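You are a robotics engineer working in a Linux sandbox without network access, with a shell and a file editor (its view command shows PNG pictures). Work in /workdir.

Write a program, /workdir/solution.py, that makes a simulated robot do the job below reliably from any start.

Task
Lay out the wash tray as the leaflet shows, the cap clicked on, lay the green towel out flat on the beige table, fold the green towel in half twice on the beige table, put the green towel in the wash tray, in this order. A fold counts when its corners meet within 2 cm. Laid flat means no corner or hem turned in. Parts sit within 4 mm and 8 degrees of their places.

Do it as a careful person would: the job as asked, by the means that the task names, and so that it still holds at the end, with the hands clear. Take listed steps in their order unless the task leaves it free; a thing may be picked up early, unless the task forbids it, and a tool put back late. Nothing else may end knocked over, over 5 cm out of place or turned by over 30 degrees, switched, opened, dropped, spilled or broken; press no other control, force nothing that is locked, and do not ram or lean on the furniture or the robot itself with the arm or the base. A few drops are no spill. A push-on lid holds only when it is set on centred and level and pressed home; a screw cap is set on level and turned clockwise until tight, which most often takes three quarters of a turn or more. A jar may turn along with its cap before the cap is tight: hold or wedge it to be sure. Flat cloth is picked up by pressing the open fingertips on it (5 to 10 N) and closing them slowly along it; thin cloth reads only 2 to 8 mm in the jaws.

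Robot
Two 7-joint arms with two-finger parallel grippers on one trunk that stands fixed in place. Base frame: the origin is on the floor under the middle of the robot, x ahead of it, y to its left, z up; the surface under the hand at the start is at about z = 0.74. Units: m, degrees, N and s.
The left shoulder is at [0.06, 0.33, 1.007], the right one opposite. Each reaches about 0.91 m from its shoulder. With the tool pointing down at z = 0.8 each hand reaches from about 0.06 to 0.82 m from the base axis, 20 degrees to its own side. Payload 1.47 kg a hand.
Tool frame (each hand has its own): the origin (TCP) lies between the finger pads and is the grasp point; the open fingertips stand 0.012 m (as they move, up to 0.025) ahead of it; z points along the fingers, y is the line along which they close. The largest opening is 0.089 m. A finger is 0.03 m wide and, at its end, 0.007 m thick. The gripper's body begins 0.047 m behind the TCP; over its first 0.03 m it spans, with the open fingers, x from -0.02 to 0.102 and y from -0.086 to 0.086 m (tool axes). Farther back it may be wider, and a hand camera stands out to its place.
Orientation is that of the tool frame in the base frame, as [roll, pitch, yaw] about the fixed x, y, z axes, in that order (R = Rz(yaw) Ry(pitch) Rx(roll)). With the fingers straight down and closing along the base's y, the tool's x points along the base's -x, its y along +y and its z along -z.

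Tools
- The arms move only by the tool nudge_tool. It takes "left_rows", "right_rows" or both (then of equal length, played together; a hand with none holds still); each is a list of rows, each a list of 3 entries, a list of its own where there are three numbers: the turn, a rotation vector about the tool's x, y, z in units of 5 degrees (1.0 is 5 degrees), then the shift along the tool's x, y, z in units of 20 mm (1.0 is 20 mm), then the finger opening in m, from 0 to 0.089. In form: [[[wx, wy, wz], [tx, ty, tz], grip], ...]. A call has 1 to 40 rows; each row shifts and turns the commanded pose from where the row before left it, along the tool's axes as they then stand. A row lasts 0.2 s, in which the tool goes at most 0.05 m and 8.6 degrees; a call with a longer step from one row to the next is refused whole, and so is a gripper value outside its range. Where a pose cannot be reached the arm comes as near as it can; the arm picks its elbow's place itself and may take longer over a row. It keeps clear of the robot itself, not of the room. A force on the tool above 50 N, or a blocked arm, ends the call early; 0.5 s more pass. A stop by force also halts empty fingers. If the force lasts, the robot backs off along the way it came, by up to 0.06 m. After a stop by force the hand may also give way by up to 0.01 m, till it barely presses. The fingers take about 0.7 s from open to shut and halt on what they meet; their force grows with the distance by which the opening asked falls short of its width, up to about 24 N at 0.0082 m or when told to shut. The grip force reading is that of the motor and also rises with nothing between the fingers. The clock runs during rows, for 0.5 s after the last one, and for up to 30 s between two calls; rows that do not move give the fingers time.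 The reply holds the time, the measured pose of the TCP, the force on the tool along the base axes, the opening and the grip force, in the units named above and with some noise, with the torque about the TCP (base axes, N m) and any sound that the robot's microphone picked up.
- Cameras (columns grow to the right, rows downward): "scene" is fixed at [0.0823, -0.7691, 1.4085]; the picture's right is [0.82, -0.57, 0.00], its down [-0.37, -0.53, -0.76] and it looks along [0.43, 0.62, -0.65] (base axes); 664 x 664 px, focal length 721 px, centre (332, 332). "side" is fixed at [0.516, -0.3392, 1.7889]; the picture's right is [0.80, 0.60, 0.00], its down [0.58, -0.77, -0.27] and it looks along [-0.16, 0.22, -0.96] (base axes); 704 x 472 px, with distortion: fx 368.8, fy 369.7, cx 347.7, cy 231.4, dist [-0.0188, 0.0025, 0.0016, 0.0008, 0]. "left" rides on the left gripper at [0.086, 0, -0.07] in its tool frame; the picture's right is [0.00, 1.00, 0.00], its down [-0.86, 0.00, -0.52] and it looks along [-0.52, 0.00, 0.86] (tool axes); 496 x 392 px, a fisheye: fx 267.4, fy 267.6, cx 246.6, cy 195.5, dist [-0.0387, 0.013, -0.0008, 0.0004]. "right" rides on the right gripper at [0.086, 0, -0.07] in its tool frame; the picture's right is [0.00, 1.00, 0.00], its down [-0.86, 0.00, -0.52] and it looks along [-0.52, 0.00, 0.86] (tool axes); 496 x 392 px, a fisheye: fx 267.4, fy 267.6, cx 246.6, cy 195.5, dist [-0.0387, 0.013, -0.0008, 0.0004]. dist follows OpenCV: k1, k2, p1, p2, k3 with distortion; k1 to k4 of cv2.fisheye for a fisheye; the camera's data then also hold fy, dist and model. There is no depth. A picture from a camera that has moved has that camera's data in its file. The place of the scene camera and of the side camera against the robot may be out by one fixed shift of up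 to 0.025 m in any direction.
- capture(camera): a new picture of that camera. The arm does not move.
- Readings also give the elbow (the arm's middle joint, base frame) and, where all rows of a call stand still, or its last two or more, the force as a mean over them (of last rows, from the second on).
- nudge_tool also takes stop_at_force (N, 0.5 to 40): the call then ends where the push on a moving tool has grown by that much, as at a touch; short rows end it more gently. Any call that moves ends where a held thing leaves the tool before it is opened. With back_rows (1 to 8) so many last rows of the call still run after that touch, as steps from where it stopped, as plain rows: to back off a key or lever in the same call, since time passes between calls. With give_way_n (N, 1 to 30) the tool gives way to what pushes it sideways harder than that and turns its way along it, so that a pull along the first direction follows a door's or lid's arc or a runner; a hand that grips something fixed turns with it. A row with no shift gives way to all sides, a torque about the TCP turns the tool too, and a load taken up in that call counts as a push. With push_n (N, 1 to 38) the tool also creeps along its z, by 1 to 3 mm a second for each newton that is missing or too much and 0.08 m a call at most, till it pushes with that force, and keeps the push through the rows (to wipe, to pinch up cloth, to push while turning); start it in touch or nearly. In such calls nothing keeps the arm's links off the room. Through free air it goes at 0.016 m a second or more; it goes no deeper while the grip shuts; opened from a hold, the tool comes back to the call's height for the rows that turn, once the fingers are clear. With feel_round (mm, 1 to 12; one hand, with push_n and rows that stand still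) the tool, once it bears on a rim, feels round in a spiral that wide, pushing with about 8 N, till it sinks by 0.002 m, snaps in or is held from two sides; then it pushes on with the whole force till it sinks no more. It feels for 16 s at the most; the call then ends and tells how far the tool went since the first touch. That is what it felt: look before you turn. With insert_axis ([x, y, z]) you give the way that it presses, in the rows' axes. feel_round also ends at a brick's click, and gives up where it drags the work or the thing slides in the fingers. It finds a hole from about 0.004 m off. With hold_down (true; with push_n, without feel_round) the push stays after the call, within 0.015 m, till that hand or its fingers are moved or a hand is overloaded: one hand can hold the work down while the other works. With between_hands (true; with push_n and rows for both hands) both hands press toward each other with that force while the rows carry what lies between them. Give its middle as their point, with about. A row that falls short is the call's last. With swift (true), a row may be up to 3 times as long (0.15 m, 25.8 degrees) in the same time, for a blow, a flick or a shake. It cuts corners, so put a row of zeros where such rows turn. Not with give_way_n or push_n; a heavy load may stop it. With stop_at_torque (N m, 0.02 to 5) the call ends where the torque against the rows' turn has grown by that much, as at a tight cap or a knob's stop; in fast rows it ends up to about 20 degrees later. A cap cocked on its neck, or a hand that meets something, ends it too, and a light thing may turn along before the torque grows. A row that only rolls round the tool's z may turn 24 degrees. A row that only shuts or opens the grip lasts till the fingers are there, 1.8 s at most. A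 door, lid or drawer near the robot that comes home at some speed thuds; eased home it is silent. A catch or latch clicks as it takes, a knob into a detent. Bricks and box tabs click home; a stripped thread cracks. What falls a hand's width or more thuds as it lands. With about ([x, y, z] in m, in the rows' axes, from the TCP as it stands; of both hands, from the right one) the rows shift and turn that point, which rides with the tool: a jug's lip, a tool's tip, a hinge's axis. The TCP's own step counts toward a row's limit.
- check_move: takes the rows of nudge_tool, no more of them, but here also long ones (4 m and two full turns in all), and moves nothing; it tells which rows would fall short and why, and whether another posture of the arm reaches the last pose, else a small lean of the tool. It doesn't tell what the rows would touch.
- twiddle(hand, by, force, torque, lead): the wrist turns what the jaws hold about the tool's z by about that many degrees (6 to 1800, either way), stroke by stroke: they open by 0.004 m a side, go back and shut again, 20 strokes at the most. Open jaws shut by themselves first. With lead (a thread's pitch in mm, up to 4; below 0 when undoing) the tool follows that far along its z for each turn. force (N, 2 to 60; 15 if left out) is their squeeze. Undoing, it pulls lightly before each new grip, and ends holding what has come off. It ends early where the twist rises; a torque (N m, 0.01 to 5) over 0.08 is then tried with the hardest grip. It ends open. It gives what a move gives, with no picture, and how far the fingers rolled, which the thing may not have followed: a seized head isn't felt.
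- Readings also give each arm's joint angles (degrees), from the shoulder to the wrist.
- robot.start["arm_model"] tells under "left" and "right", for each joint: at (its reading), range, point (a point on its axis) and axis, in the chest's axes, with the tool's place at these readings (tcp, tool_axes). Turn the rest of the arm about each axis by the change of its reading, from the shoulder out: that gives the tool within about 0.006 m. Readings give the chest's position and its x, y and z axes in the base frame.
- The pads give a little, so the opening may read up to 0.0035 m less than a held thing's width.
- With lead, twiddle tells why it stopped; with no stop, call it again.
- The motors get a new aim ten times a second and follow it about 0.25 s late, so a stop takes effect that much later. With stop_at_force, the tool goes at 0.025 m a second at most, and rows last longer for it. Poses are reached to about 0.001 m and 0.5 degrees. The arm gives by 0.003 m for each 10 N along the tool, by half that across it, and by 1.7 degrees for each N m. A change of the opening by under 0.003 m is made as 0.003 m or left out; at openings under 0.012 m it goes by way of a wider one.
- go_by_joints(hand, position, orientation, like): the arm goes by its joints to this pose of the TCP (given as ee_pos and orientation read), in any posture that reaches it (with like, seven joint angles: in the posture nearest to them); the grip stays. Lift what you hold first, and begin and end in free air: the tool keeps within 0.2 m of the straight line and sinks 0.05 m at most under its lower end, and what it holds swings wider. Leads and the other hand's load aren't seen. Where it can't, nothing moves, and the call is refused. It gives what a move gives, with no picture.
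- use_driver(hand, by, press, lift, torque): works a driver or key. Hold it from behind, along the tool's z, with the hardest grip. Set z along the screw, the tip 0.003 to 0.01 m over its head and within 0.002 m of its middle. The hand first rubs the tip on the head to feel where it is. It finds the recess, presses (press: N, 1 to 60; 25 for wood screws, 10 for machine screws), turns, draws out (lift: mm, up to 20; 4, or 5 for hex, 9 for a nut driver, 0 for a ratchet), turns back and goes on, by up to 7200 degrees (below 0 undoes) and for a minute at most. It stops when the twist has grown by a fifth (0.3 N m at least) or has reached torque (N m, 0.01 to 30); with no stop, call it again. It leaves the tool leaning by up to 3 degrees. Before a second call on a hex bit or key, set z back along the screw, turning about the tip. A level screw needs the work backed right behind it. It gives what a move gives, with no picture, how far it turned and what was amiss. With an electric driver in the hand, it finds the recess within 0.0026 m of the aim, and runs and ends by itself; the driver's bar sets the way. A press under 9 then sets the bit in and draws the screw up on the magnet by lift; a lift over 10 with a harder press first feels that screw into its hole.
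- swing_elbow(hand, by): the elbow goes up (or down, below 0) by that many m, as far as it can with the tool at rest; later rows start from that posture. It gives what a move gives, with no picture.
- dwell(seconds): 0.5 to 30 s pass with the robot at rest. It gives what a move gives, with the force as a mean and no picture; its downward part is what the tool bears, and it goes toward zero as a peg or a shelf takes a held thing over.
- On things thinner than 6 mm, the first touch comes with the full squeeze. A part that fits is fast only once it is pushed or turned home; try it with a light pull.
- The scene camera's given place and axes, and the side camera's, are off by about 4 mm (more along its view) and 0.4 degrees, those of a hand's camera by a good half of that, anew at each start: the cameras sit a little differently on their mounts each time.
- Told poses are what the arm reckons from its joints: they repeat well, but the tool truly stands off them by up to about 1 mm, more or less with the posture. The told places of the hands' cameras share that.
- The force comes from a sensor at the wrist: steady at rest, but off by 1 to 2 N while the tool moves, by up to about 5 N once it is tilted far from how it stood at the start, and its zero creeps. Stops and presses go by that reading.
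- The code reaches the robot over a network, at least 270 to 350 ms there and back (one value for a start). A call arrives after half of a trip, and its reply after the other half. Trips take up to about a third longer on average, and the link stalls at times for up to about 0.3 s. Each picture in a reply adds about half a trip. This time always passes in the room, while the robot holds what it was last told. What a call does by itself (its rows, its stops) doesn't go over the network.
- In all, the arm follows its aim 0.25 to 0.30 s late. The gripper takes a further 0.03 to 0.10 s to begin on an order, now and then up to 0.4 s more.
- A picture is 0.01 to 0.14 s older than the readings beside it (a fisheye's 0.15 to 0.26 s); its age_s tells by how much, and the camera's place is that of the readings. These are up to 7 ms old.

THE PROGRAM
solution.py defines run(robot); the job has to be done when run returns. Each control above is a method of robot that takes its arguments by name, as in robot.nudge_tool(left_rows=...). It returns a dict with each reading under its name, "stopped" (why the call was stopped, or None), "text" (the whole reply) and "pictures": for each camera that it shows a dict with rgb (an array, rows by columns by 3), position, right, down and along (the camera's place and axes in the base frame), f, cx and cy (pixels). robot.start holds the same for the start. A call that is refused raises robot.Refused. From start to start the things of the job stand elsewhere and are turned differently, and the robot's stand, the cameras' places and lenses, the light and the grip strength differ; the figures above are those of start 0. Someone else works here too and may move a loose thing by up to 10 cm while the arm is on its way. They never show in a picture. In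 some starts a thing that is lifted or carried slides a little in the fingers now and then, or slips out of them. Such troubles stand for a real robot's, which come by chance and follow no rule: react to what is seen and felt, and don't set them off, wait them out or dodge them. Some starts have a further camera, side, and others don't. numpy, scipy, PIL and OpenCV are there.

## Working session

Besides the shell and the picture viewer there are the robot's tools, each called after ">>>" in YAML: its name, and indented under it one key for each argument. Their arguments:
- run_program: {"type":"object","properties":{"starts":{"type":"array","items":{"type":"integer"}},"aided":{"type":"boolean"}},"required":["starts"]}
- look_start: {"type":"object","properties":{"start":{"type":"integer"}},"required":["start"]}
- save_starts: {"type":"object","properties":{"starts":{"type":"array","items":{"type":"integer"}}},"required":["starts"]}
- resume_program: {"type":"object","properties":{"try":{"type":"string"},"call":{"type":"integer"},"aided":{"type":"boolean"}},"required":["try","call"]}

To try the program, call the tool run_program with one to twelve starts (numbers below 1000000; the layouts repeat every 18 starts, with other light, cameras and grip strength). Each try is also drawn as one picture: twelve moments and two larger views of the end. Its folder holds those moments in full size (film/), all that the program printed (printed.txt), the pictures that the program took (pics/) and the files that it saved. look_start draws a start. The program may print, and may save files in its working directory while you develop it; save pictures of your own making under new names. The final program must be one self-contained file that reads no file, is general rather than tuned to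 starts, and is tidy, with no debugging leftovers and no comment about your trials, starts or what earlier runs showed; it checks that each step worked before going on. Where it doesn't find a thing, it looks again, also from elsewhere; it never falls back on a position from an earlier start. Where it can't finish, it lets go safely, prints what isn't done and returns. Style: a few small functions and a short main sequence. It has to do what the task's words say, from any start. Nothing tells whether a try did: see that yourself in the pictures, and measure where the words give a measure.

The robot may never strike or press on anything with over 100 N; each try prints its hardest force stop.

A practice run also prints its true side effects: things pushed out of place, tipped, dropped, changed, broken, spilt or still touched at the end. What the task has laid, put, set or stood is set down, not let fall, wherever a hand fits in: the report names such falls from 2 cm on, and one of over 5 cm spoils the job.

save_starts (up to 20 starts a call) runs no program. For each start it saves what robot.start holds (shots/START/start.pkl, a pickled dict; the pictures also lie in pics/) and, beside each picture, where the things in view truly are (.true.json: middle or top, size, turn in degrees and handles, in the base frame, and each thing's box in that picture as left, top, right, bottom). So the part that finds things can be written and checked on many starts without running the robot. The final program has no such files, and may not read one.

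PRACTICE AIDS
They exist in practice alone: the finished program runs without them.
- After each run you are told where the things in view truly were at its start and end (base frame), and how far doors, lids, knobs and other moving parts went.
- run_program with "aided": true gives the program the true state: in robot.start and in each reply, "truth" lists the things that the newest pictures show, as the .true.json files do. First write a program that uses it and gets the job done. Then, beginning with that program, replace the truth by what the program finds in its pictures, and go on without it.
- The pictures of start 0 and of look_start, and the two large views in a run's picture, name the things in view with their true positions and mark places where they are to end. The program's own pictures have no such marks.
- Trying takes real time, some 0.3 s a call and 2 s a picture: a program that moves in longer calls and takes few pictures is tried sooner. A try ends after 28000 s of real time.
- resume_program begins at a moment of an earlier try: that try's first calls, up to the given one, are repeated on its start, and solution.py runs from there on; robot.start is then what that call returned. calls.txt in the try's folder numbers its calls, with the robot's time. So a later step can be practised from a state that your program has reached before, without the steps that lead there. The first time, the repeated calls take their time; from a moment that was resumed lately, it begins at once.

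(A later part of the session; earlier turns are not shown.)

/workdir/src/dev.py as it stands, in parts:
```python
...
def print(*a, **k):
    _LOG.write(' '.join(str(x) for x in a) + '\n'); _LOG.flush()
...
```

>>> run_program:
  starts: [0,1,3,8,9,11]
  aided: true

```text
start 0: the program ran to its end; ended at 713 s after 367 calls; force stops 4, the hardest at 61 N; side effects: hw tray is still touched; picture: runs/009_start0/film.png
truly, at the start (base frame, m): white soap dish middle [0.528, -0.166, 0.749], turned -150.0 degrees; pink soap middle [0.727, 0.026, 0.753], turned -154.0 degrees; orange hand scrubber middle [0.603, -0.041, 0.755], turned -97.0 degrees; yellow lotion bottle middle [0.631, 0.252, 0.793], turned -22.0 degrees; white push cap middle [0.737, -0.072, 0.751], turned 62.0 degrees; green towel middle [0.339, 0.038, 0.766], its own corners [[0.343, 0.023, 0.743], [0.319, -0.077, 0.755], [0.277, 0.118, 0.743], [0.441, 0.013, 0.753]], 23% lying open; beige table top [0.547, 0.183, 0.74], turned 90.0 degrees; wash tray top [0.351, -0.39, 0.746], turned 90.0 degrees; pink fridge bottle middle [0.445, 0.26, 0.815], turned 90.0 degrees; pink fridge bottle middle [0.54, 0.26, 0.815], turned 90.0 degrees; steel brush cup middle [0.35, 0.25, 0.77], turned -90.0 degrees; pink fridge bottle middle [0.54, 0.35, 0.815], turned 90.0 degrees; small yellow funnel middle [0.445, 0.35, 0.775], turned 90.0 degrees; short bottle brush middle [0.272, 0.295, 0.806], turned -90.0 degrees; small yellow funnel middle [0.35, 0.34, 0.775], turned 90.0 degrees; black funnel peg middle [0.295, 0.425, 0.795], turned -90.0 degrees
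truly, at the end (base frame, m): white soap dish middle [0.403, -0.335, 0.769], turned -69.0 degrees; pink soap middle [0.405, -0.336, 0.777], turned -70.0 degrees; orange hand scrubber middle [0.439, -0.422, 0.773], turned -69.0 degrees; yellow lotion bottle middle [0.466, -0.498, 0.801], turned -69.0 degrees; white push cap middle [0.36, -0.157, 0.751], turned -24.0 degrees; green towel middle [0.339, 0.038, 0.766], its own corners [[0.343, 0.023, 0.743], [0.319, -0.077, 0.755], [0.277, 0.118, 0.743], [0.441, 0.013, 0.753]], 23% lying open; beige table top [0.547, 0.183, 0.74], turned 90.0 degrees; wash tray top [0.294, -0.468, 0.746], turned 111.0 degrees; wash tray middle [0.335, -0.452, 0.754], turned -69.0 degrees; wash tray leaflet middle [0.62, -0.332, 0.873], turned -70.0 degrees; pink fridge bottle middle [0.445, 0.26, 0.815], turned 90.0 degrees; black funnel peg middle [0.295, 0.425, 0.795], turned -90.0 degrees; pink fridge bottle middle [0.54, 0.35, 0.815], turned 90.0 degrees; black funnel peg middle [0.295, 0.48, 0.795], turned -90.0 degrees; small yellow funnel middle [0.35, 0.34, 0.775], turned 90.0 degrees; short bottle brush middle [0.272, 0.295, 0.806], turned -90.0 degrees

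start 1: the program ran to its end; ended at 847 s after 344 calls; force stops 0; side effects: none; picture: runs/009_start1/film.png
truly, at the start (base frame, m): white soap dish middle [0.642, 0.023, 0.749], turned 74.0 degrees; pink soap middle [0.459, -0.102, 0.753], turned 81.0 degrees; orange hand scrubber middle [0.56, 0.141, 0.755], turned -57.0 degrees; yellow lotion bottle middle [0.648, 0.251, 0.793], turned 127.0 degrees; white push cap middle [0.715, 0.157, 0.751], turned 91.0 degrees; green towel middle [0.351, 0.096, 0.763], its own corners [[0.359, 0.08, 0.743], [0.294, -0.009, 0.751], [0.319, 0.169, 0.762], [0.471, 0.053, 0.743]], 25% lying open; beige table top [0.547, 0.233, 0.74], turned 90.0 degrees; wash tray top [0.351, -0.34, 0.746], turned 90.0 degrees; pink fridge bottle middle [0.445, 0.31, 0.815], turned 90.0 degrees; pink fridge bottle middle [0.54, 0.31, 0.815], turned 90.0 degrees; pink fridge bottle middle [0.54, 0.4, 0.815], turned 90.0 degrees; steel brush cup middle [0.35, 0.3, 0.77], turned -90.0 degrees; wash tray middle [0.395, -0.34, 0.754], turned -90.0 degrees; small yellow funnel middle [0.445, 0.4, 0.775], turned 90.0 degrees; small yellow funnel middle [0.35, 0.39, 0.775], turned 90.0 degrees; short bottle brush middle [0.272, 0.345, 0.806], turned -90.0 degrees
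truly, at the end (base frame, m): white soap dish middle [0.503, -0.255, 0.769], turned 91.0 degrees; pink soap middle [0.503, -0.256, 0.777], turned 91.0 degrees; orange hand scrubber middle [0.506, -0.349, 0.773], turned -89.0 degrees; yellow lotion bottle middle [0.506, -0.43, 0.801], turned -90.0 degrees; white push cap middle [0.506, -0.43, 0.853], turned 3.0 degrees; green towel middle [0.351, 0.096, 0.763], its own corners [[0.359, 0.08, 0.743], [0.294, -0.009, 0.751], [0.319, 0.169, 0.762], [0.471, 0.053, 0.743]], 25% lying open; beige table top [0.547, 0.233, 0.74], turned 90.0 degrees; wash tray top [0.354, -0.342, 0.746], turned 91.0 degrees; short bottle brush middle [0.272, 0.345, 0.806], turned -90.0 degrees; steel brush cup middle [0.35, 0.3, 0.77], turned -90.0 degrees; small yellow funnel middle [0.35, 0.39, 0.775], turned 90.0 degrees; black funnel peg middle [0.295, 0.475, 0.795], turned -90.0 degrees; black funnel peg middle [0.295, 0.53, 0.795], turned -90.0 degrees; pink fridge bottle middle [0.445, 0.31, 0.815], turned 90.0 degrees; small yellow funnel middle [0.445, 0.4, 0.775], turned 90.0 degrees; white bottle peg middle [0.295, 0.59, 0.803], turned -90.0 degrees

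start 3: the program ran to its end; ended at 975 s after 318 calls; force stops 0; side effects: none; picture: runs/009_start3/film.png
truly, at the start (base frame, m): white soap dish middle [0.62, -0.194, 0.749], turned -97.0 degrees; pink soap middle [0.65, -0.037, 0.753], turned 96.0 degrees; orange hand scrubber middle [0.65, 0.084, 0.755], turned 80.0 degrees; yellow lotion bottle middle [0.758, 0.059, 0.793], turned 175.0 degrees; white push cap middle [0.547, -0.138, 0.751], turned -34.0 degrees; green towel middle [0.368, 0.038, 0.763], its own corners [[0.359, 0.021, 0.743], [0.316, -0.07, 0.749], [0.361, 0.155, 0.746], [0.468, -0.001, 0.743]], 25% lying open; beige table top [0.547, 0.183, 0.74], turned 90.0 degrees; wash tray top [0.351, -0.39, 0.746], turned 90.0 degrees; pink fridge bottle middle [0.445, 0.26, 0.815], turned 90.0 degrees; pink fridge bottle middle [0.54, 0.26, 0.815], turned 90.0 degrees; pink fridge bottle middle [0.54, 0.35, 0.815], turned 90.0 degrees; steel brush cup middle [0.35, 0.25, 0.77], turned -90.0 degrees; small yellow funnel middle [0.445, 0.35, 0.775], turned 90.0 degrees; small yellow funnel middle [0.35, 0.34, 0.775], turned 90.0 degrees; short bottle brush middle [0.272, 0.295, 0.806], turned -90.0 degrees; wash tray middle [0.395, -0.39, 0.754], turned -90.0 degrees
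truly, at the end (base frame, m): white soap dish middle [0.502, -0.304, 0.769], turned -90.0 degrees; pink soap middle [0.502, -0.305, 0.777], turned 91.0 degrees; orange hand scrubber middle [0.504, -0.399, 0.773], turned 90.0 degrees; yellow lotion bottle middle [0.502, -0.48, 0.801], turned -92.0 degrees; white push cap middle [0.502, -0.48, 0.853], turned 66.0 degrees; green towel middle [0.368, 0.038, 0.763], its own corners [[0.359, 0.021, 0.743], [0.316, -0.07, 0.749], [0.361, 0.155, 0.746], [0.468, -0.001, 0.743]], 25% lying open; wash tray top [0.352, -0.391, 0.746], turned 90.0 degrees; wash tray middle [0.396, -0.39, 0.754], turned -90.0 degrees; wash tray leaflet middle [0.775, -0.323, 0.873], turned -89.0 degrees; pink fridge bottle middle [0.445, 0.26, 0.815], turned 90.0 degrees; black funnel peg middle [0.295, 0.425, 0.795], turned -90.0 degrees; pink fridge bottle middle [0.54, 0.35, 0.815], turned 90.0 degrees; black funnel peg middle [0.295, 0.48, 0.795], turned -90.0 degrees; small yellow funnel middle [0.35, 0.34, 0.775], turned 90.0 degrees; short bottle brush middle [0.272, 0.295, 0.806], turned -90.0 degrees; white bottle peg middle [0.295, 0.54, 0.803], turned -90.0 degrees

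start 8: the program ran to its end; ended at 660 s after 313 calls; force stops 0; side effects: none; picture: runs/009_start8/film.png
truly, at the start (base frame, m): white soap dish middle [0.613, -0.126, 0.749], turned -86.0 degrees; pink soap middle [0.651, 0.224, 0.753], turned 96.0 degrees; orange hand scrubber middle [0.502, -0.085, 0.755], turned -26.0 degrees; yellow lotion bottle middle [0.631, 0.126, 0.793], turned -151.0 degrees; white push cap middle [0.731, 0.064, 0.751], turned 82.0 degrees; green towel middle [0.374, 0.087, 0.766], its own corners [[0.378, 0.074, 0.743], [0.318, -0.015, 0.749], [0.366, 0.163, 0.743], [0.482, 0.036, 0.743]], 23% lying open; beige table top [0.597, 0.233, 0.74], turned 90.0 degrees; wash tray top [0.401, -0.34, 0.746], turned 90.0 degrees; wash tray middle [0.445, -0.34, 0.754], turned -90.0 degrees; pink fridge bottle middle [0.495, 0.31, 0.815], turned 90.0 degrees; pink fridge bottle middle [0.59, 0.31, 0.815], turned 90.0 degrees; steel brush cup middle [0.4, 0.3, 0.77], turned -90.0 degrees; wash tray leaflet middle [0.8, -0.28, 0.873], turned -90.0 degrees; short bottle brush middle [0.322, 0.345, 0.806], turned -90.0 degrees; pink fridge bottle middle [0.59, 0.4, 0.815], turned 90.0 degrees; small yellow funnel middle [0.4, 0.39, 0.775], turned 90.0 degrees
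truly, at the end (base frame, m): white soap dish middle [0.528, -0.123, 0.769], turned -77.0 degrees; pink soap middle [0.524, -0.122, 0.777], turned 103.0 degrees; orange hand scrubber middle [0.553, -0.188, 0.784], turned 97.0 degrees; yellow lotion bottle middle [0.553, -0.14, 0.813], turned -56.0 degrees; white push cap middle [0.597, -0.104, 0.751], turned 159.0 degrees; green towel middle [0.374, 0.087, 0.766], its own corners [[0.378, 0.074, 0.743], [0.318, -0.015, 0.749], [0.366, 0.163, 0.743], [0.482, 0.036, 0.743]], 23% lying open; beige table top [0.597, 0.233, 0.74], turned 90.0 degrees; wash tray top [0.402, -0.24, 0.746], turned 103.0 degrees; wash tray middle [0.446, -0.23, 0.754], turned -77.0 degrees; wash tray leaflet middle [0.8, -0.28, 0.873], turned -90.0 degrees; pink fridge bottle middle [0.495, 0.31, 0.815], turned 90.0 degrees; black funnel peg middle [0.345, 0.475, 0.795], turned -90.0 degrees; short bottle brush middle [0.322, 0.345, 0.806], turned -90.0 degrees; small yellow funnel middle [0.4, 0.39, 0.775], turned 90.0 degrees; black funnel peg middle [0.345, 0.53, 0.795], turned -90.0 degrees; steel brush cup middle [0.4, 0.3, 0.77], turned -90.0 degrees

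start 9: the program ran to its end; ended at 817 s after 357 calls; force stops 0; side effects: none; picture: runs/009_start9/film.png
truly, at the start (base frame, m): white soap dish middle [0.704, -0.003, 0.749], turned -134.0 degrees; pink soap middle [0.568, -0.092, 0.753], turned -21.0 degrees; orange hand scrubber middle [0.559, 0.031, 0.755], turned 121.0 degrees; yellow lotion bottle middle [0.66, 0.244, 0.793], turned -1.0 degrees; white push cap middle [0.661, 0.149, 0.751], turned 12.0 degrees; green towel middle [0.363, 0.024, 0.764], its own corners [[0.367, 0.01, 0.743], [0.303, -0.077, 0.751], [0.331, 0.104, 0.743], [0.48, -0.028, 0.743]], 24% lying open; beige table top [0.547, 0.183, 0.74], turned 90.0 degrees; wash tray top [0.351, -0.39, 0.746], turned 90.0 degrees; pink fridge bottle middle [0.445, 0.26, 0.815], turned 90.0 degrees; pink fridge bottle middle [0.54, 0.26, 0.815], turned 90.0 degrees; pink fridge bottle middle [0.54, 0.35, 0.815], turned 90.0 degrees; small yellow funnel middle [0.445, 0.35, 0.775], turned 90.0 degrees; steel brush cup middle [0.35, 0.25, 0.77], turned -90.0 degrees; wash tray leaflet middle [0.743, -0.34, 0.873], turned -95.0 degrees; small yellow funnel middle [0.35, 0.34, 0.775], turned 90.0 degrees; wash tray middle [0.395, -0.39, 0.754], turned -90.0 degrees
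truly, at the end (base frame, m): white soap dish middle [0.506, -0.307, 0.769], turned -89.0 degrees; pink soap middle [0.506, -0.308, 0.777], turned -89.0 degrees; orange hand scrubber middle [0.506, -0.398, 0.773], turned 90.0 degrees; yellow lotion bottle middle [0.506, -0.481, 0.801], turned -86.0 degrees; white push cap middle [0.506, -0.481, 0.853], turned 17.0 degrees; green towel middle [0.363, 0.024, 0.764], its own corners [[0.367, 0.01, 0.743], [0.303, -0.077, 0.751], [0.331, 0.104, 0.743], [0.48, -0.028, 0.743]], 24% lying open; beige table top [0.547, 0.183, 0.74], turned 90.0 degrees; wash tray top [0.357, -0.393, 0.746], turned 90.0 degrees; short bottle brush middle [0.272, 0.295, 0.806], turned -90.0 degrees; steel brush cup middle [0.35, 0.25, 0.77], turned -90.0 degrees; small yellow funnel middle [0.35, 0.34, 0.775], turned 90.0 degrees; black funnel peg middle [0.295, 0.425, 0.795], turned -90.0 degrees; pink fridge bottle middle [0.445, 0.26, 0.815], turned 90.0 degrees; black funnel peg middle [0.295, 0.48, 0.795], turned -90.0 degrees; small yellow funnel middle [0.445, 0.35, 0.775], turned 90.0 degrees; white bottle peg middle [0.295, 0.54, 0.803], turned -90.0 degrees

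start 11: the program ran to its end; ended at 655 s after 309 calls; force stops 0; side effects: dr cup on the floor; dr cup was pushed out of place; picture: runs/009_start11/film.png
truly, at the start (base frame, m): white soap dish middle [0.502, -0.132, 0.749], turned -99.0 degrees; pink soap middle [0.658, 0.016, 0.753], turned -110.0 degrees; orange hand scrubber middle [0.798, 0.063, 0.755], turned 128.0 degrees; yellow lotion bottle middle [0.745, 0.203, 0.793], turned 105.0 degrees; white push cap middle [0.762, -0.02, 0.751], turned -54.0 degrees; green towel middle [0.443, 0.064, 0.765], its own corners [[0.426, 0.044, 0.743], [0.371, -0.03, 0.75], [0.455, 0.159, 0.743], [0.519, -0.002, 0.745]], 23% lying open; beige table top [0.647, 0.183, 0.74], turned 90.0 degrees; wash tray top [0.451, -0.39, 0.746], turned 90.0 degrees; pink fridge bottle middle [0.545, 0.26, 0.815], turned 90.0 degrees; steel brush cup middle [0.45, 0.25, 0.77], turned -90.0 degrees; pink fridge bottle middle [0.64, 0.26, 0.815], turned 90.0 degrees; short bottle brush middle [0.372, 0.295, 0.806], turned -90.0 degrees; small yellow funnel middle [0.45, 0.34, 0.775], turned 90.0 degrees; pink fridge bottle middle [0.64, 0.35, 0.815], turned 90.0 degrees; small yellow funnel middle [0.545, 0.35, 0.775], turned 90.0 degrees; black funnel peg middle [0.395, 0.425, 0.795], turned -90.0 degrees
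truly, at the end (base frame, m): white soap dish middle [0.602, -0.303, 0.769], turned -90.0 degrees; pink soap middle [0.602, -0.303, 0.777], turned -90.0 degrees; orange hand scrubber middle [0.602, -0.396, 0.773], turned 90.0 degrees; yellow lotion bottle middle [0.602, -0.479, 0.801], turned -89.0 degrees; white push cap middle [0.602, -0.479, 0.853], turned -160.0 degrees; green towel middle [0.443, 0.064, 0.765], its own corners [[0.426, 0.044, 0.743], [0.371, -0.03, 0.75], [0.455, 0.159, 0.743], [0.519, -0.002, 0.745]], 23% lying open; beige table top [0.647, 0.183, 0.74], turned 90.0 degrees; wash tray top [0.452, -0.389, 0.746], turned 90.0 degrees; short bottle brush middle [0.372, 0.295, 0.806], turned -90.0 degrees; pink fridge bottle middle [0.545, 0.26, 0.815], turned 90.0 degrees; small yellow funnel middle [0.45, 0.34, 0.775], turned 90.0 degrees; pink fridge bottle middle [0.64, 0.26, 0.815], turned 90.0 degrees; small yellow funnel middle [0.545, 0.35, 0.775], turned 90.0 degrees; black funnel peg middle [0.395, 0.425, 0.795], turned -90.0 degrees; pink fridge bottle middle [0.64, 0.35, 0.815], turned 90.0 degrees; black funnel peg middle [0.395, 0.48, 0.795], turned -90.0 degrees
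```

```bash
cd /workdir && cat lg.sh && W=230 ./lg.sh 009_start0 | grep -n "STOP\|TRUE wash\|plan\|seated\|Trace\|Failed" | head -80
```

```text
#!/bin/bash
# lg.sh run [from] [to]
sed 's/np.float64//g; s/array//g; s/  */ /g; s/\[ /[/g; s/ q\[[^]]*\]//g' runs/$1/log.txt | sed -n "${2:-1},${3:-9999}p" | cut -c1-${W:-230}
33:plan soap dish ((0.018092352935729663), 'right', (180, 0, 0.058), ([0.5008, -0.305 , 0.02 , 89.924 ])) [0.5289 -0.1669 0.7862]
55: #40 80.3 (3.1) nudge {'stop_at_force': 4} r [0.5008, -0.3048, 0.7964] F[-0.3, -0.5, -0.7] g58.0/24 STOP
59: TRUE wash tray [0.397, -0.389, 0.754] -90.0 0
73:seated soap dish 0.0011712986562087682 0.0004133769363505735 0.0003461633190317871
74:plan soap ((0.0200004450097625), 'right', (180, -15, 0.044), ([0.478 , -0.1601, 0. , 20.4728])) [0.7239 0.0244 0.8268]
90: #63 124.7 (4.7) nudge {'stop_at_force': 4} r [0.4742, -0.1619, 0.7769] F[-0.3, -0.3, 0.9] g44.0/24 STOP
95:plan soap ((0.01630341780695794), 'right', (180, 0, 0.044), ([0.5017, -0.3044, 0.024 , 89.5836])) [0.478 -0.1601 0.7924]
115: #78 147.8 (4.5) nudge {'stop_at_force': 4} r [0.5021, -0.3037, 0.8014] F[0.3, 0.1, 0.2] g44.0/23 STOP
130:seated soap 0.0010951503832809378 0.047069632511266946 0.0005933681557459096
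131:plan scrubber ((0.01992533225273556), 'right', (0, 0, 0.032), ([0.5017, -0.3984, 0.018 , 179.6075])) [0.6019 -0.0389 0.8606]
142: #96 177.6 (2.6) nudge {'stop_at_force': 5} r [0.6014, -0.0421, 0.7913] F[-0.5, -0.8, 1.5] g52.1/0 STOP
148:plan scrubber ((0.018261226998175527), 'right', (0, 0, 0.032), ([0.5017, -0.3984, 0.018 , 179.6075])) [0.6016 -0.0422 0.8606]
152:plan scrubber ((0.026773371764249973), 'right', (0, 0, 0.032), ([0.5017, -0.3984, 0.018 , 179.6075])) [0.5655 -0.0006 0.8606]
173: #113 206.3 (5.9) nudge {'stop_at_force': 4} r [0.5029, -0.3982, 0.8036] F[-0.2, 0.5, 0.1] g31.9/23 STOP
188:seated scrubber 0.002202169534725231 0.031651600210807374 0.00046805379264247896
189:plan bottle ((0.010333562780988098), 'left', (160, 0, 0.05), ([0.4783, -0.1595, 0. , -172.1114])) [0.6291 0.2513 0.8586]
206: #136 260.5 (6.3) nudge {'stop_at_force': 4} l [0.4779, -0.1603, 0.8084] F[0.1, -0.4, 0.9] g49.3/22 STOP
211:plan bottle ((0.030013578291052504), 'right', (0, 0, 0.05), ([0.5016, -0.4802, 0.008 , 179.5977])) [0.4783 -0.1595 0.8886]
235: #154 292.0 (3.9) nudge {'stop_at_force': 4} r [0.5017, -0.4792, 0.8307] F[-0.3, -0.1, -0.5] g48.7/23 STOP
253:seated bottle 0.0007285534222037178 17.112388468640233 0.0001205779229974998
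254:plan bottle ((0.014014599960861341), 'right', (0, 0, 0.05), ([0.5029, -0.4795, 0.008 , 179.8876])) [0.5036 -0.4793 0.8526]
276: #180 340.3 (7.3) nudge {'stop_at_force': 4} r [0.5023, -0.4791, 0.8166] F[-0.1, 0.1, -0.3] g50.1/22 STOP
292:seated bottle 0.000787821435932865 1.1292814501548492 0.00030801500321618776
293:plan cap ((0.012612817658708385), 'right', (320, -15, 0.033), ([0.4784, -0.1591, 0. , 173.8267])) [0.7338 -0.0692 0.8949]
313: TRUE wash tray [0.336, -0.453, 0.754] -69.0 0
314: #202 388.8 (13.1) nudge {'stop_at_force': 4} r [0.4742, -0.1546, 0.7805] F[0.1, 0.3, 0.0] g31.9/23 STOP
323:plan cap ((0.01527629487798275), 'right', (0, 0, 0.033), ([0.5036, -0.479 , 0.094 , -179. ])) [0.4784 -0.1591 0.8895]
329: TRUE wash tray [0.335, -0.453, 0.754] -69.0 0
332: TRUE wash tray [0.336, -0.453, 0.754] -69.0 0
339: #211 403.1 (4.0) nudge r [0.4859, -0.1554, 0.9039] F[-1.0, 0.4, 5.1] g88.8/1 STOP stops so far: 1, the hardest at 52 N stopped in row 4 (right hand): the force on the tool passed its limit at 52 N (the readings are from after the
342: TRUE wash tray [0.335, -0.453, 0.754] -69.0 0
345: #213 405.1 (3.2) nudge r [0.4911, -0.1561, 0.9055] F[1.3, 2.0, 4.5] g85.1/0 STOP stops so far: 2, the hardest at 58 N stopped in row 4 (right hand): the force on the tool passed its limit at 58 N (the readings are from after the 
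347: #214 406.3 (3.1) nudge {'stop_at_force': 5} r [0.492, -0.1573, 0.9097] F[0.1, -1.9, 9.0] g56.3/8 STOP stops so far: 2, the hardest at 58 N
351:plan cap ((0.012032071002792447), 'right', (0, 0, 0.033), ([0.5036, -0.479 , 0.094 , -89. ])) [0.4758 -0.1575 0.8495]
354: #219 415.1 (4.1) nudge r [0.494, -0.1527, 0.9171] F[-0.1, 0.7, 1.4] g88.8/0 STOP stops so far: 3, the hardest at 58 N stopped in row 3 (right hand): the arm was blocked (hand on something outside); the commanded pose is now the m
363: #223 420.2 (3.6) nudge r [0.4889, -0.152, 0.9058] F[-1.7, 0.2, 4.8] g88.8/1 STOP stops so far: 4, the hardest at 61 N stopped in row 4 (right hand): the force on the tool passed its limit at 61 N (the readings are from after the 
366: #225 422.3 (3.7) nudge r [0.4938, -0.1534, 0.9056] F[1.3, 1.3, 3.1] g84.8/0 STOP stops so far: 5, the hardest at 61 N stopped in row 4 (right hand): the force on the tool passed its limit at 57 N (the readings are from after the 
368: #226 423.5 (3.9) nudge {'stop_at_force': 5} r [0.494, -0.1557, 0.9109] F[-0.5, -2.5, 12.5] g56.8/9 STOP stops so far: 5, the hardest at 61 N
374:plan cap ((0.01202517634912304), 'right', (0, 0, 0.033), ([0.5036, -0.479 , 0.094 , -89. ])) [0.4764 -0.157 0.8495]
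401:plan cap ((0.012243048964746747), 'right', (0, 0, 0.033), ([0.5036, -0.479 , 0.094 , -179. ])) [0.457 -0.0858 0.8495]
428: #263 513.5 (10.3) nudge {'stop_at_force': 4} r [0.3594, -0.1585, 0.7688] F[0.2, 0.2, -0.3] g31.9/22 STOP stops so far: 5, the hardest at 61 N
434:plan cap ((0.012137247336291625), 'right', (0, 0, 0.033), ([0.5036, -0.479 , 0.094 , -179. ])) [0.3584 -0.1588 0.8495]
460: #280 546.1 (12.1) nudge {'stop_at_force': 4} r [0.3584, -0.1593, 0.7669] F[0.4, 0.4, 0.7] g31.9/23 STOP stops so far: 5, the hardest at 61 N
466:plan cap ((0.012137247336291625), 'right', (0, 0, 0.033), ([0.5036, -0.479 , 0.094 , -179. ])) [0.3584 -0.1588 0.8495]
493: #297 578.5 (11.7) nudge {'stop_at_force': 4} r [0.3585, -0.1585, 0.7703] F[0.1, 0.1, 0.3] g31.6/23 STOP stops so far: 5, the hardest at 61 N
499:plan cap ((0.012137247336291625), 'right', (0, 0, 0.033), ([0.5036, -0.479 , 0.094 , -179. ])) [0.3584 -0.1588 0.8495]
524: #314 611.3 (12.8) nudge {'stop_at_force': 4} r [0.3581, -0.1589, 0.7702] F[0.1, -0.1, 0.9] g31.9/23 STOP stops so far: 5, the hardest at 61 N
530:plan cap ((0.012137247336291625), 'right', (0, 0, 0.033), ([0.5036, -0.479 , 0.094 , -179. ])) [0.3584 -0.1588 0.8495]
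557: TRUE wash tray [0.335, -0.452, 0.754] -69.0 0
558: #331 643.9 (12.2) nudge {'stop_at_force': 4} r [0.3587, -0.1595, 0.7698] F[0.2, 0.1, 0.5] g31.9/23 STOP stops so far: 5, the hardest at 61 N
564:plan cap ((0.012137247336291625), 'right', (0, 0, 0.033), ([0.5036, -0.479 , 0.094 , -179. ])) [0.3584 -0.1588 0.8495]
591: #348 677.0 (12.1) nudge {'stop_at_force': 4} r [0.3593, -0.1588, 0.7687] F[-0.6, 0.3, 0.1] g31.9/23 STOP stops so far: 5, the hardest at 61 N
597:plan cap ((0.012137247336291625), 'right', (0, 0, 0.033), ([0.5036, -0.479 , 0.094 , -179. ])) [0.3584 -0.1588 0.8495]
622: #365 709.9 (12.3) nudge {'stop_at_force': 4} r [0.3585, -0.1581, 0.7645] F[0.1, 0.3, 0.4] g31.6/22 STOP stops so far: 5, the hardest at 61 N
628:Traceback (most recent call last):
633: raise Failed(f"the {part.name} is not in its place")
634:<run_path>.Failed: the cap is not in its place
```

View /workdir/runs/009_start11/film.png

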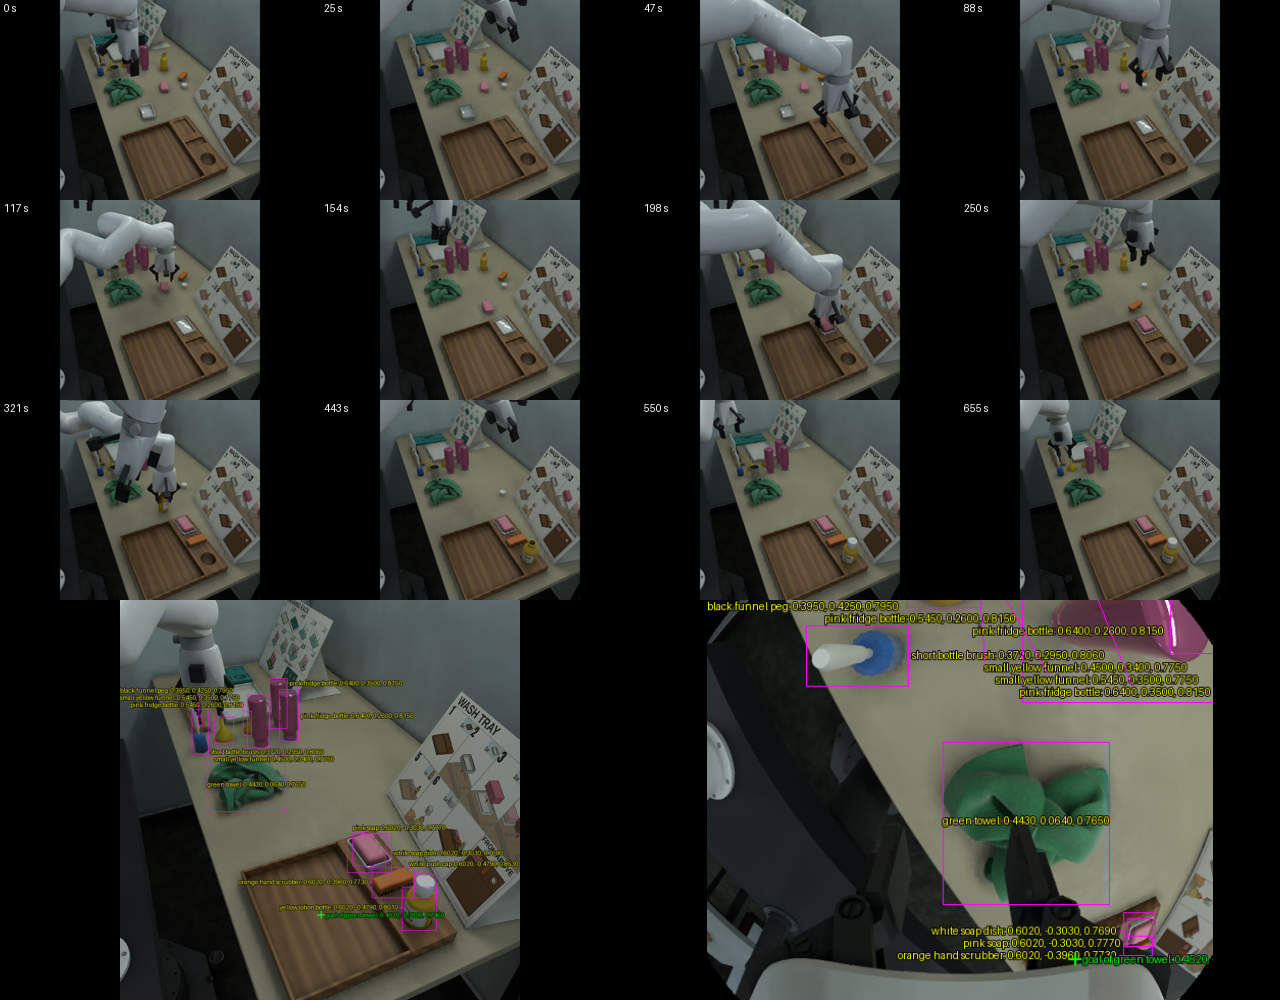

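```bash
cd /workdir && W=200 ./lg.sh 009_start0 293 345; python3 - <<'E'
import re
for st in (0,1,3,8,9,11):
    L=open(f'runs/009_start{st}/log.txt').read().split('\n')
    cap=[(float(m.group(1)),float(m.group(2))) for l in L for m in [re.search(r'real (\d+) took ([\d.]+)',l)] if m]
    mv=[(float(m.group(1)),float(m.group(2))) for l in L for m in [re.search(r'#\d+ ([\d.]+) \(([\d.]+)\)',l)] if m]
    print(st,'caps',len(cap),'cap time',round(sum(c[1] for c in cap)),'moves',len(mv),'move time',round(sum(m[1] for m in mv)),'total',cap[-1][0],'robot',mv[-1][0])
E
```

```text
plan cap ((0.012612817658708385), 'right', (320, -15, 0.033), ([0.4784, -0.1591, 0. , 173.8267])) [0.7338 -0.0692 0.8949]
 #191 363.5 (3.9) nudge r [0.4631, -0.5363, 1.0104] F[0.3, 0.0, -0.6] g88.8/0 
 #192 366.9 (3.7) go_by r [0.6964, -0.0567, 1.0105] F[-0.1, 0.3, -0.4] g88.8/0 
 #193 369.3 (2.8) nudge r [0.7143, -0.0488, 0.8862] F[0.2, 0.4, -0.4] g88.8/0 
 #194 capture right real 528 took 1.9
spot cap [0.7371 -0.0743 0.006 172.408 ] 0.82
 #195 371.2 (2.1) nudge r [0.7252, -0.0609, 0.8295] F[-0.2, 0.4, -0.2] g88.8/0 
 #196 capture right real 532 took 2.0
spot cap [0.7368 -0.0756 0.006 172.408 ] 0.46
 #197 373.1 (1.6) nudge r [0.7285, -0.0663, 0.8106] F[0.1, 0.1, -0.1] g52.9/0 
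 #198 375.3 (2.3) nudge {'stop_at_force': 5} r [0.7333, -0.0721, 0.7801] F[-0.1, -0.2, 0.0] g52.9/0 
 #199 376.7 (1.8) nudge r [0.7333, -0.0718, 0.7802] F[-0.08, 0.14, -0.18] g36.7/0 
 #200 378.8 (2.5) nudge r [0.7332, -0.0718, 0.7803] F[-0.07, 0.15, -0.14] g31.9/23 
 TRUE white push cap [0.736, -0.073, 0.752] 61.0 0
 #201 382.9 (8.8) nudge r [0.4752, -0.1555, 0.8946] F[0.7, 0.9, -0.5] g31.9/23 
 TRUE white soap dish [0.404, -0.335, 0.769] -69.0 0
 TRUE pink soap [0.405, -0.336, 0.777] -70.0 0
 TRUE orange hand scrubber [0.439, -0.422, 0.773] -69.0 0
 TRUE yellow lotion bottle [0.467, -0.499, 0.801] -69.0 0
 TRUE white push cap [0.478, -0.157, 0.865] 62.0 0
 TRUE wash tray [0.336, -0.453, 0.754] -69.0 0
 #202 388.8 (13.1) nudge {'stop_at_force': 4} r [0.4742, -0.1546, 0.7805] F[0.1, 0.3, 0.0] g31.9/23 STOP
 TRUE white soap dish [0.403, -0.335, 0.769] -69.0 0
 TRUE orange hand scrubber [0.439, -0.423, 0.773] -69.0 0
 TRUE white push cap [0.477, -0.156, 0.752] 63.0 0
down [-0.0008 0.001 0.0056] 0.0
 #203 390.5 (2.8) nudge r [0.4744, -0.1547, 0.7805] F[-0.02, 0.33, -0.03] g44.8/0 
 TRUE white push cap [0.477, -0.156, 0.751] 63.0 0
 #204 392.0 (3.0) nudge r [0.4652, -0.1448, 0.8292] F[1.0, 0.1, -0.7] g44.8/0 
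 TRUE white soap dish [0.403, -0.336, 0.769] -69.0 0
plan cap ((0.01527629487798275), 'right', (0, 0, 0.033), ([0.5036, -0.479 , 0.094 , -179. ])) [0.4784 -0.1591 0.8895]
 #205 394.1 (3.3) nudge r [0.4651, -0.1451, 1.0095] F[-0.1, 0.0, -0.3] g44.8/0 
 TRUE yellow lotion bottle [0.467, -0.499, 0.801] -68.0 0
 #206 396.3 (3.1) go_by r [0.4783, -0.1594, 1.01] F[0.0, 0.3, -0.3] g44.8/0 
 #207 397.8 (2.7) nudge r [0.4844, -0.1564, 0.9018] F[-6.2, -0.2, 36.7] g89.3/2 
 TRUE white soap dish [0.403, -0.335, 0.769] -69.0 0
 TRUE wash tray [0.335, -0.453, 0.754] -69.0 0
 #208 capture right real 580 took 2.2
 TRUE yellow lotion bottle [0.467, -0.499, 0.801] -69.0 0
 TRUE wash tray [0.336, -0.453, 0.754] -69.0 0
spot cap [0.4769 -0.1566 0. 173.8267] 0.72
 #209 400.0 (3.3) nudge r [0.4816, -0.16, 0.9876] F[0.1, 0.1, -0.1] g88.5/0 
 TRUE white soap dish [0.403, -0.336, 0.769] -69.0 0
 TRUE pink soap [0.404, -0.336, 0.777] -69.0 0
 TRUE yellow lotion bottle [0.467, -0.499, 0.801] -68.0 0
 #210 401.2 (2.9) go_by r [0.4766, -0.1564, 1.0101] F[0.1, 0.1, -0.4] g88.5/0 
 #211 403.1 (4.0) nudge r [0.4859, -0.1554, 0.9039] F[-1.0, 0.4, 5.1] g88.8/1 STOP stops so far: 1, the hardest at 52 N stopped in row 4 (right hand): the force on the tool passed its limit at 52 N (t
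 TRUE orange hand scrubber [0.438, -0.423, 0.773] -69.0 0
 TRUE yellow lotion bottle [0.466, -0.499, 0.801] -68.0 0
 TRUE wash tray [0.335, -0.453, 0.754] -69.0 0
 #212 capture right real 592 took 2.1
spot cap [0.4758 -0.1575 0. 173.8267] 0.82
 #213 405.1 (3.2) nudge r [0.4911, -0.1561, 0.9055] F[1.3, 2.0, 4.5] g85.1/0 STOP stops so far: 2, the hardest at 58 N stopped in row 4 (right hand): the force on the tool passed its limit at 58 N (th
0 caps 87 cap time 195 moves 280 move time 1134 total 1332.0 robot 713.1
1 caps 87 cap time 175 moves 257 move time 1010 total 1748.0 robot 846.5
3 caps 76 cap time 158 moves 242 move time 1111 total 2231.0 robot 974.5
8 caps 73 cap time 150 moves 240 move time 863 total 1145.0 robot 660.0
9 caps 96 cap time 176 moves 261 move time 1059 total 1355.0 robot 816.4
11 caps 84 cap time 171 moves 225 move time 780 total 981.0 robot 654.8
```

```bash
cd /workdir && for s in 8 11; do echo == $s; W=200 ./lg.sh 009_start$s | grep -n "STOP\|TRUE wash\|plan\|seated\|Trace\|Failed\|NOT F\|click" | grep -v "stop_at_force': 4" | head -70; done
```

```text
== 8
33:plan soap dish ((0.013849855033169172), 'right', (0, 0, 0.058), ([0.5504, -0.2548, 0.02 , 90.1258])) [0.6129 -0.1252 0.7862]
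70:seated soap dish 0.0003582774443501254 0.20952731548359793 0.00020095293459812189
71:plan soap ((0.010636718830231935), 'left', (90, 15, 0.074), ([0.4052, -0.0504, 0. , 58.1338])) [0.6532 0.2247 0.891 ]
86: #62 132.3 (2.1) nudge l [0.6536, 0.2243, 0.8619] F[0.0, 0.0, 0.4] g62.0/0 STOP stopped in row 4 (left hand): the held thing left the tool; the commanded pose is now the measured one
109:plan soap ((0.014045505845185427), 'left', (180, 0, 0.044), ([0.4052, -0.0504, 0. , 33.3943])) [0.659 0.2287 0.8974]
129:plan soap ((0.016317059216634677), 'right', (180, 0, 0.044), ([0.5509, -0.2549, 0.024 , 90.2704])) [0.4052 -0.0504 0.7924]
168:seated soap 0.0013974724132387725 0.05383387998477929 0.0003570666768365552
169:plan scrubber ((0.030001359329123248), 'right', (0, 0, 0.032), ([0.5509, -0.3485, 0.018 , 180.0457])) [0.5034 -0.0831 0.8606]
207:seated scrubber 0.000978227363239668 0.2257343903728497 0.001506494105586273
208:plan bottle ((0.06713218427615443), 'left', (0, 0, 0.05), ([0.5853, -0.1097, 0. , 101.7268])) [0.6303 0.1262 0.8236]
230:plan bottle ((0.030000360146022382), 'right', (0, 0, 0.05), ([0.5512, -0.4303, 0.008 , 180.0857])) [0.5853 -0.1097 0.8886]
269:seated bottle 0.00043045237413487765 4.26741754184556 0.00016726724415659817
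270:plan cap ((0.030693245043595822), 'left', (0, -15, 0.033), ([0.5845, -0.1091, 0. , 154.7351])) [0.7266 0.0649 0.7899]
293:plan cap ((0.012116893383796727), 'right', (0, 0, 0.033), ([0.5519, -0.4296, 0.094 , 176. ])) [0.5845 -0.1091 0.8495]
328: TRUE wash tray [0.451, -0.344, 0.754] -89.0 0
343:seated cap 0.014135367114666514 0.0 0.010393812279278061
344:plan cap ((0.0015902568837159268), 'right', (200, -15, 0.033), ([0.5871, -0.1112, 0. , 209.0602])) [0.5693 -0.4223 0.9049]
365: TRUE wash tray [0.445, -0.23, 0.754] -77.0 0
380:plan cap ((0.01200141000346916), 'right', (0, 0, 0.033), ([0.5519, -0.4296, 0.094 , 176. ])) [0.5871 -0.1112 0.8495]
386:plan cap ((0.012071657774666178), 'right', (0, 0, 0.033), ([0.5519, -0.4296, 0.094 , 266. ])) [0.6084 -0.1123 0.8495]
394: #250 564.2 (3.2) nudge {'stop_at_force': 5} r [0.6051, -0.1139, 0.7872] F[-0.2, 0.2, 0.0] g52.4/0 STOP
401:plan cap ((0.012063544043631953), 'right', (0, 0, 0.033), ([0.5519, -0.4296, 0.094 , 266. ])) [0.6054 -0.1139 0.8495]
413: #258 575.5 (3.8) nudge {'stop_at_force': 5} r [0.6074, -0.115, 0.7726] F[-0.1, 0.1, 0.6] g53.2/0 STOP
428:plan cap ((0.012086361723780026), 'right', (0, 0, 0.033), ([0.5519, -0.4296, 0.094 , 266. ])) [0.6064 -0.1149 0.8495]
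436:plan cap ((0.009470151820195331), 'right', (0, 0, 0.033), ([0.5519, -0.4296, 0.094 , 176. ])) [0.6294 -0.1084 0.8495]
478:plan cap ((0.012000017016891858), 'right', (0, 0, 0.033), ([0.5519, -0.4296, 0.094 , 176. ])) [0.5871 -0.1112 0.8495]
486: #287 625.1 (3.4) nudge {'stop_at_force': 5} r [0.5963, -0.1063, 0.7896] F[0.3, -0.1, 1.0] g52.8/0 STOP
492:plan cap ((0.012025773169222952), 'right', (0, 0, 0.033), ([0.5519, -0.4296, 0.094 , 446. ])) [0.5957 -0.1064 0.8495]
500: #295 635.7 (2.8) nudge {'stop_at_force': 5} r [0.5956, -0.1073, 0.7898] F[-0.4, -0.4, 0.9] g52.8/0 STOP
506:plan cap ((0.012025949362777965), 'right', (0, 0, 0.033), ([0.5519, -0.4296, 0.094 , 446. ])) [0.5957 -0.1063 0.8495]
514: #303 646.1 (3.1) nudge {'stop_at_force': 5} r [0.5954, -0.1058, 0.7896] F[-0.3, -0.4, 0.9] g53.2/0 STOP
520:plan cap ((0.012027808964224895), 'right', (0, 0, 0.033), ([0.5519, -0.4296, 0.094 , 446. ])) [0.5958 -0.106 0.8495]
528: #311 657.1 (3.0) nudge {'stop_at_force': 5} r [0.5958, -0.1065, 0.7898] F[-0.2, 0.0, 0.6] g53.2/0 STOP
533: TRUE wash tray [0.446, -0.23, 0.754] -77.0 0
536:Traceback (most recent call last):
541: raise Failed(f"the {part.name} is not in its place")
542:<run_path>.Failed: the cap is not in its place
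== 11
32:plan soap dish ((0.021609145996143483), 'right', (0, 0, 0.058), ([0.6003, -0.3038, 0.02 , 90.1058])) [0.5002 -0.1312 0.7862]
57: TRUE wash tray [0.496, -0.389, 0.754] -90.0 0
71:seated soap dish 0.0011602057171330787 0.12569403081847952 0.00018171460986136923
72:plan soap ((0.015257178859191402), 'right', (0, 0, 0.044), ([0.6013, -0.3028, 0.024 , 90.1528])) [0.6571 0.0167 0.7924]
87: #62 126.0 (3.4) nudge r [0.5856, -0.1887, 0.8269] F[0.2, 0.0, 0.0] g32.0/0 STOP stopped in row 10 (right hand): the held thing left the tool; the commanded pose is now the measured one
110:plan soap ((0.015438305807694177), 'right', (0, 0, 0.044), ([0.6013, -0.3028, 0.024 , 90.1528])) [0.5999 -0.1448 0.7924]
146:seated soap 0.0014898189037351722 0.5699559569548001 -0.0006805680409561858
147:plan scrubber ((0.027017185371949592), 'right', (180, -30, 0.032), ([0.6357, -0.1589, 0. , 22.2132])) [0.7863 0.0562 0.8281]
169:plan scrubber ((0.030001064783524035), 'right', (180, 0, 0.032), ([0.6012, -0.3969, 0.018 , -0.0009])) [0.6357 -0.1589 0.8606]
207:seated scrubber 0.0011685023164736694 0.43375482566369783 -0.00010152642386802163
208:plan bottle ((0.040951874338578574), 'left', (0, 0, 0.05), ([0.5759, -0.1583, 0. , 72.6017])) [0.744 0.2028 0.8236]
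230:plan bottle ((0.030044433466091803), 'right', (0, 0, 0.05), ([0.6019, -0.4788, 0.008 , 180.0911])) [0.5759 -0.1583 0.8886]
237:plan bottle ((0.03005736916880399), 'right', (0, 0, 0.05), ([0.6019, -0.4788, 0.008 , 180.0911])) [0.5786 -0.1462 0.8886]
275:seated bottle 0.0007497708802876881 1.4500032721692833 -0.0005509280760434172
276:plan cap ((0.028862424296254935), 'right', (0, -15, 0.033), ([0.6357, -0.158 , 0. , 163.4407])) [0.7564 -0.0183 0.7899]
290: #198 409.7 (4.2) nudge r [0.6806, -0.1027, 0.7889] F[0.0, -0.5, -0.2] g21.6/0 STOP stopped in row 9 (right hand): the held thing left the tool; the commanded pose is now the measured one
311:plan cap ((0.012138641083983881), 'right', (20, 0, 0.033), ([0.6022, -0.4784, 0.094 , -88.5 ])) [0.7192 -0.075 0.8495]
353:spot cap NOT FOUND [(([0.6088, -0.4705, 0.094 , -88.5 ]), (0.31875))]
369:plan cap ((0.013031811078047241), 'right', (0, 0, 0.033), ([0.6022, -0.4784, 0.094 , -178.5 ])) [0.3759 0.2961 0.8495]
376:spot cap NOT FOUND [(([0.3687, 0.2992, 0.028 , 123.1274]), (0.33962264150943394)), (([0.4625, 0.259 , 0.028 , 118.3191]), (0.33962264150943394))]
392:plan cap ((0.012843701488309952), 'right', (0, 0, 0.033), ([0.6022, -0.4784, 0.094 , -178.5 ])) [0.3758 0.2967 0.8495]
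400:plan cap ((0.012697127925021028), 'right', (60, 0, 0.033), ([0.6022, -0.4784, 0.094 , -178.5 ])) [0.451 0.2357 0.8895]
406:plan cap ((0.012924550571364825), 'right', (60, 0, 0.033), ([0.6022, -0.4784, 0.094 , -178.5 ])) [0.4374 0.2402 0.8495]
419:plan cap ((0.01276285125047249), 'right', (60, 0, 0.033), ([0.6022, -0.4784, 0.094 , -178.5 ])) [0.437 0.2367 0.8495]
423:plan cap ((0.014362806935463126), 'right', (80, 0, 0.033), ([0.6022, -0.4784, 0.094 , -178.5 ])) [0.3987 0.1901 0.8895]
438: #307 651.2 (4.2) nudge r [0.3982, 0.1894, 0.8759] F[0.2, 0.1, -0.2] g20.4/0 STOP stopped in row 3 (right hand): the held thing left the tool; the commanded pose is now the measured one
441:Traceback (most recent call last):
446: raise Failed(f"the {part.name} is not in its place")
447:<run_path>.Failed: the cap is not in its place
```

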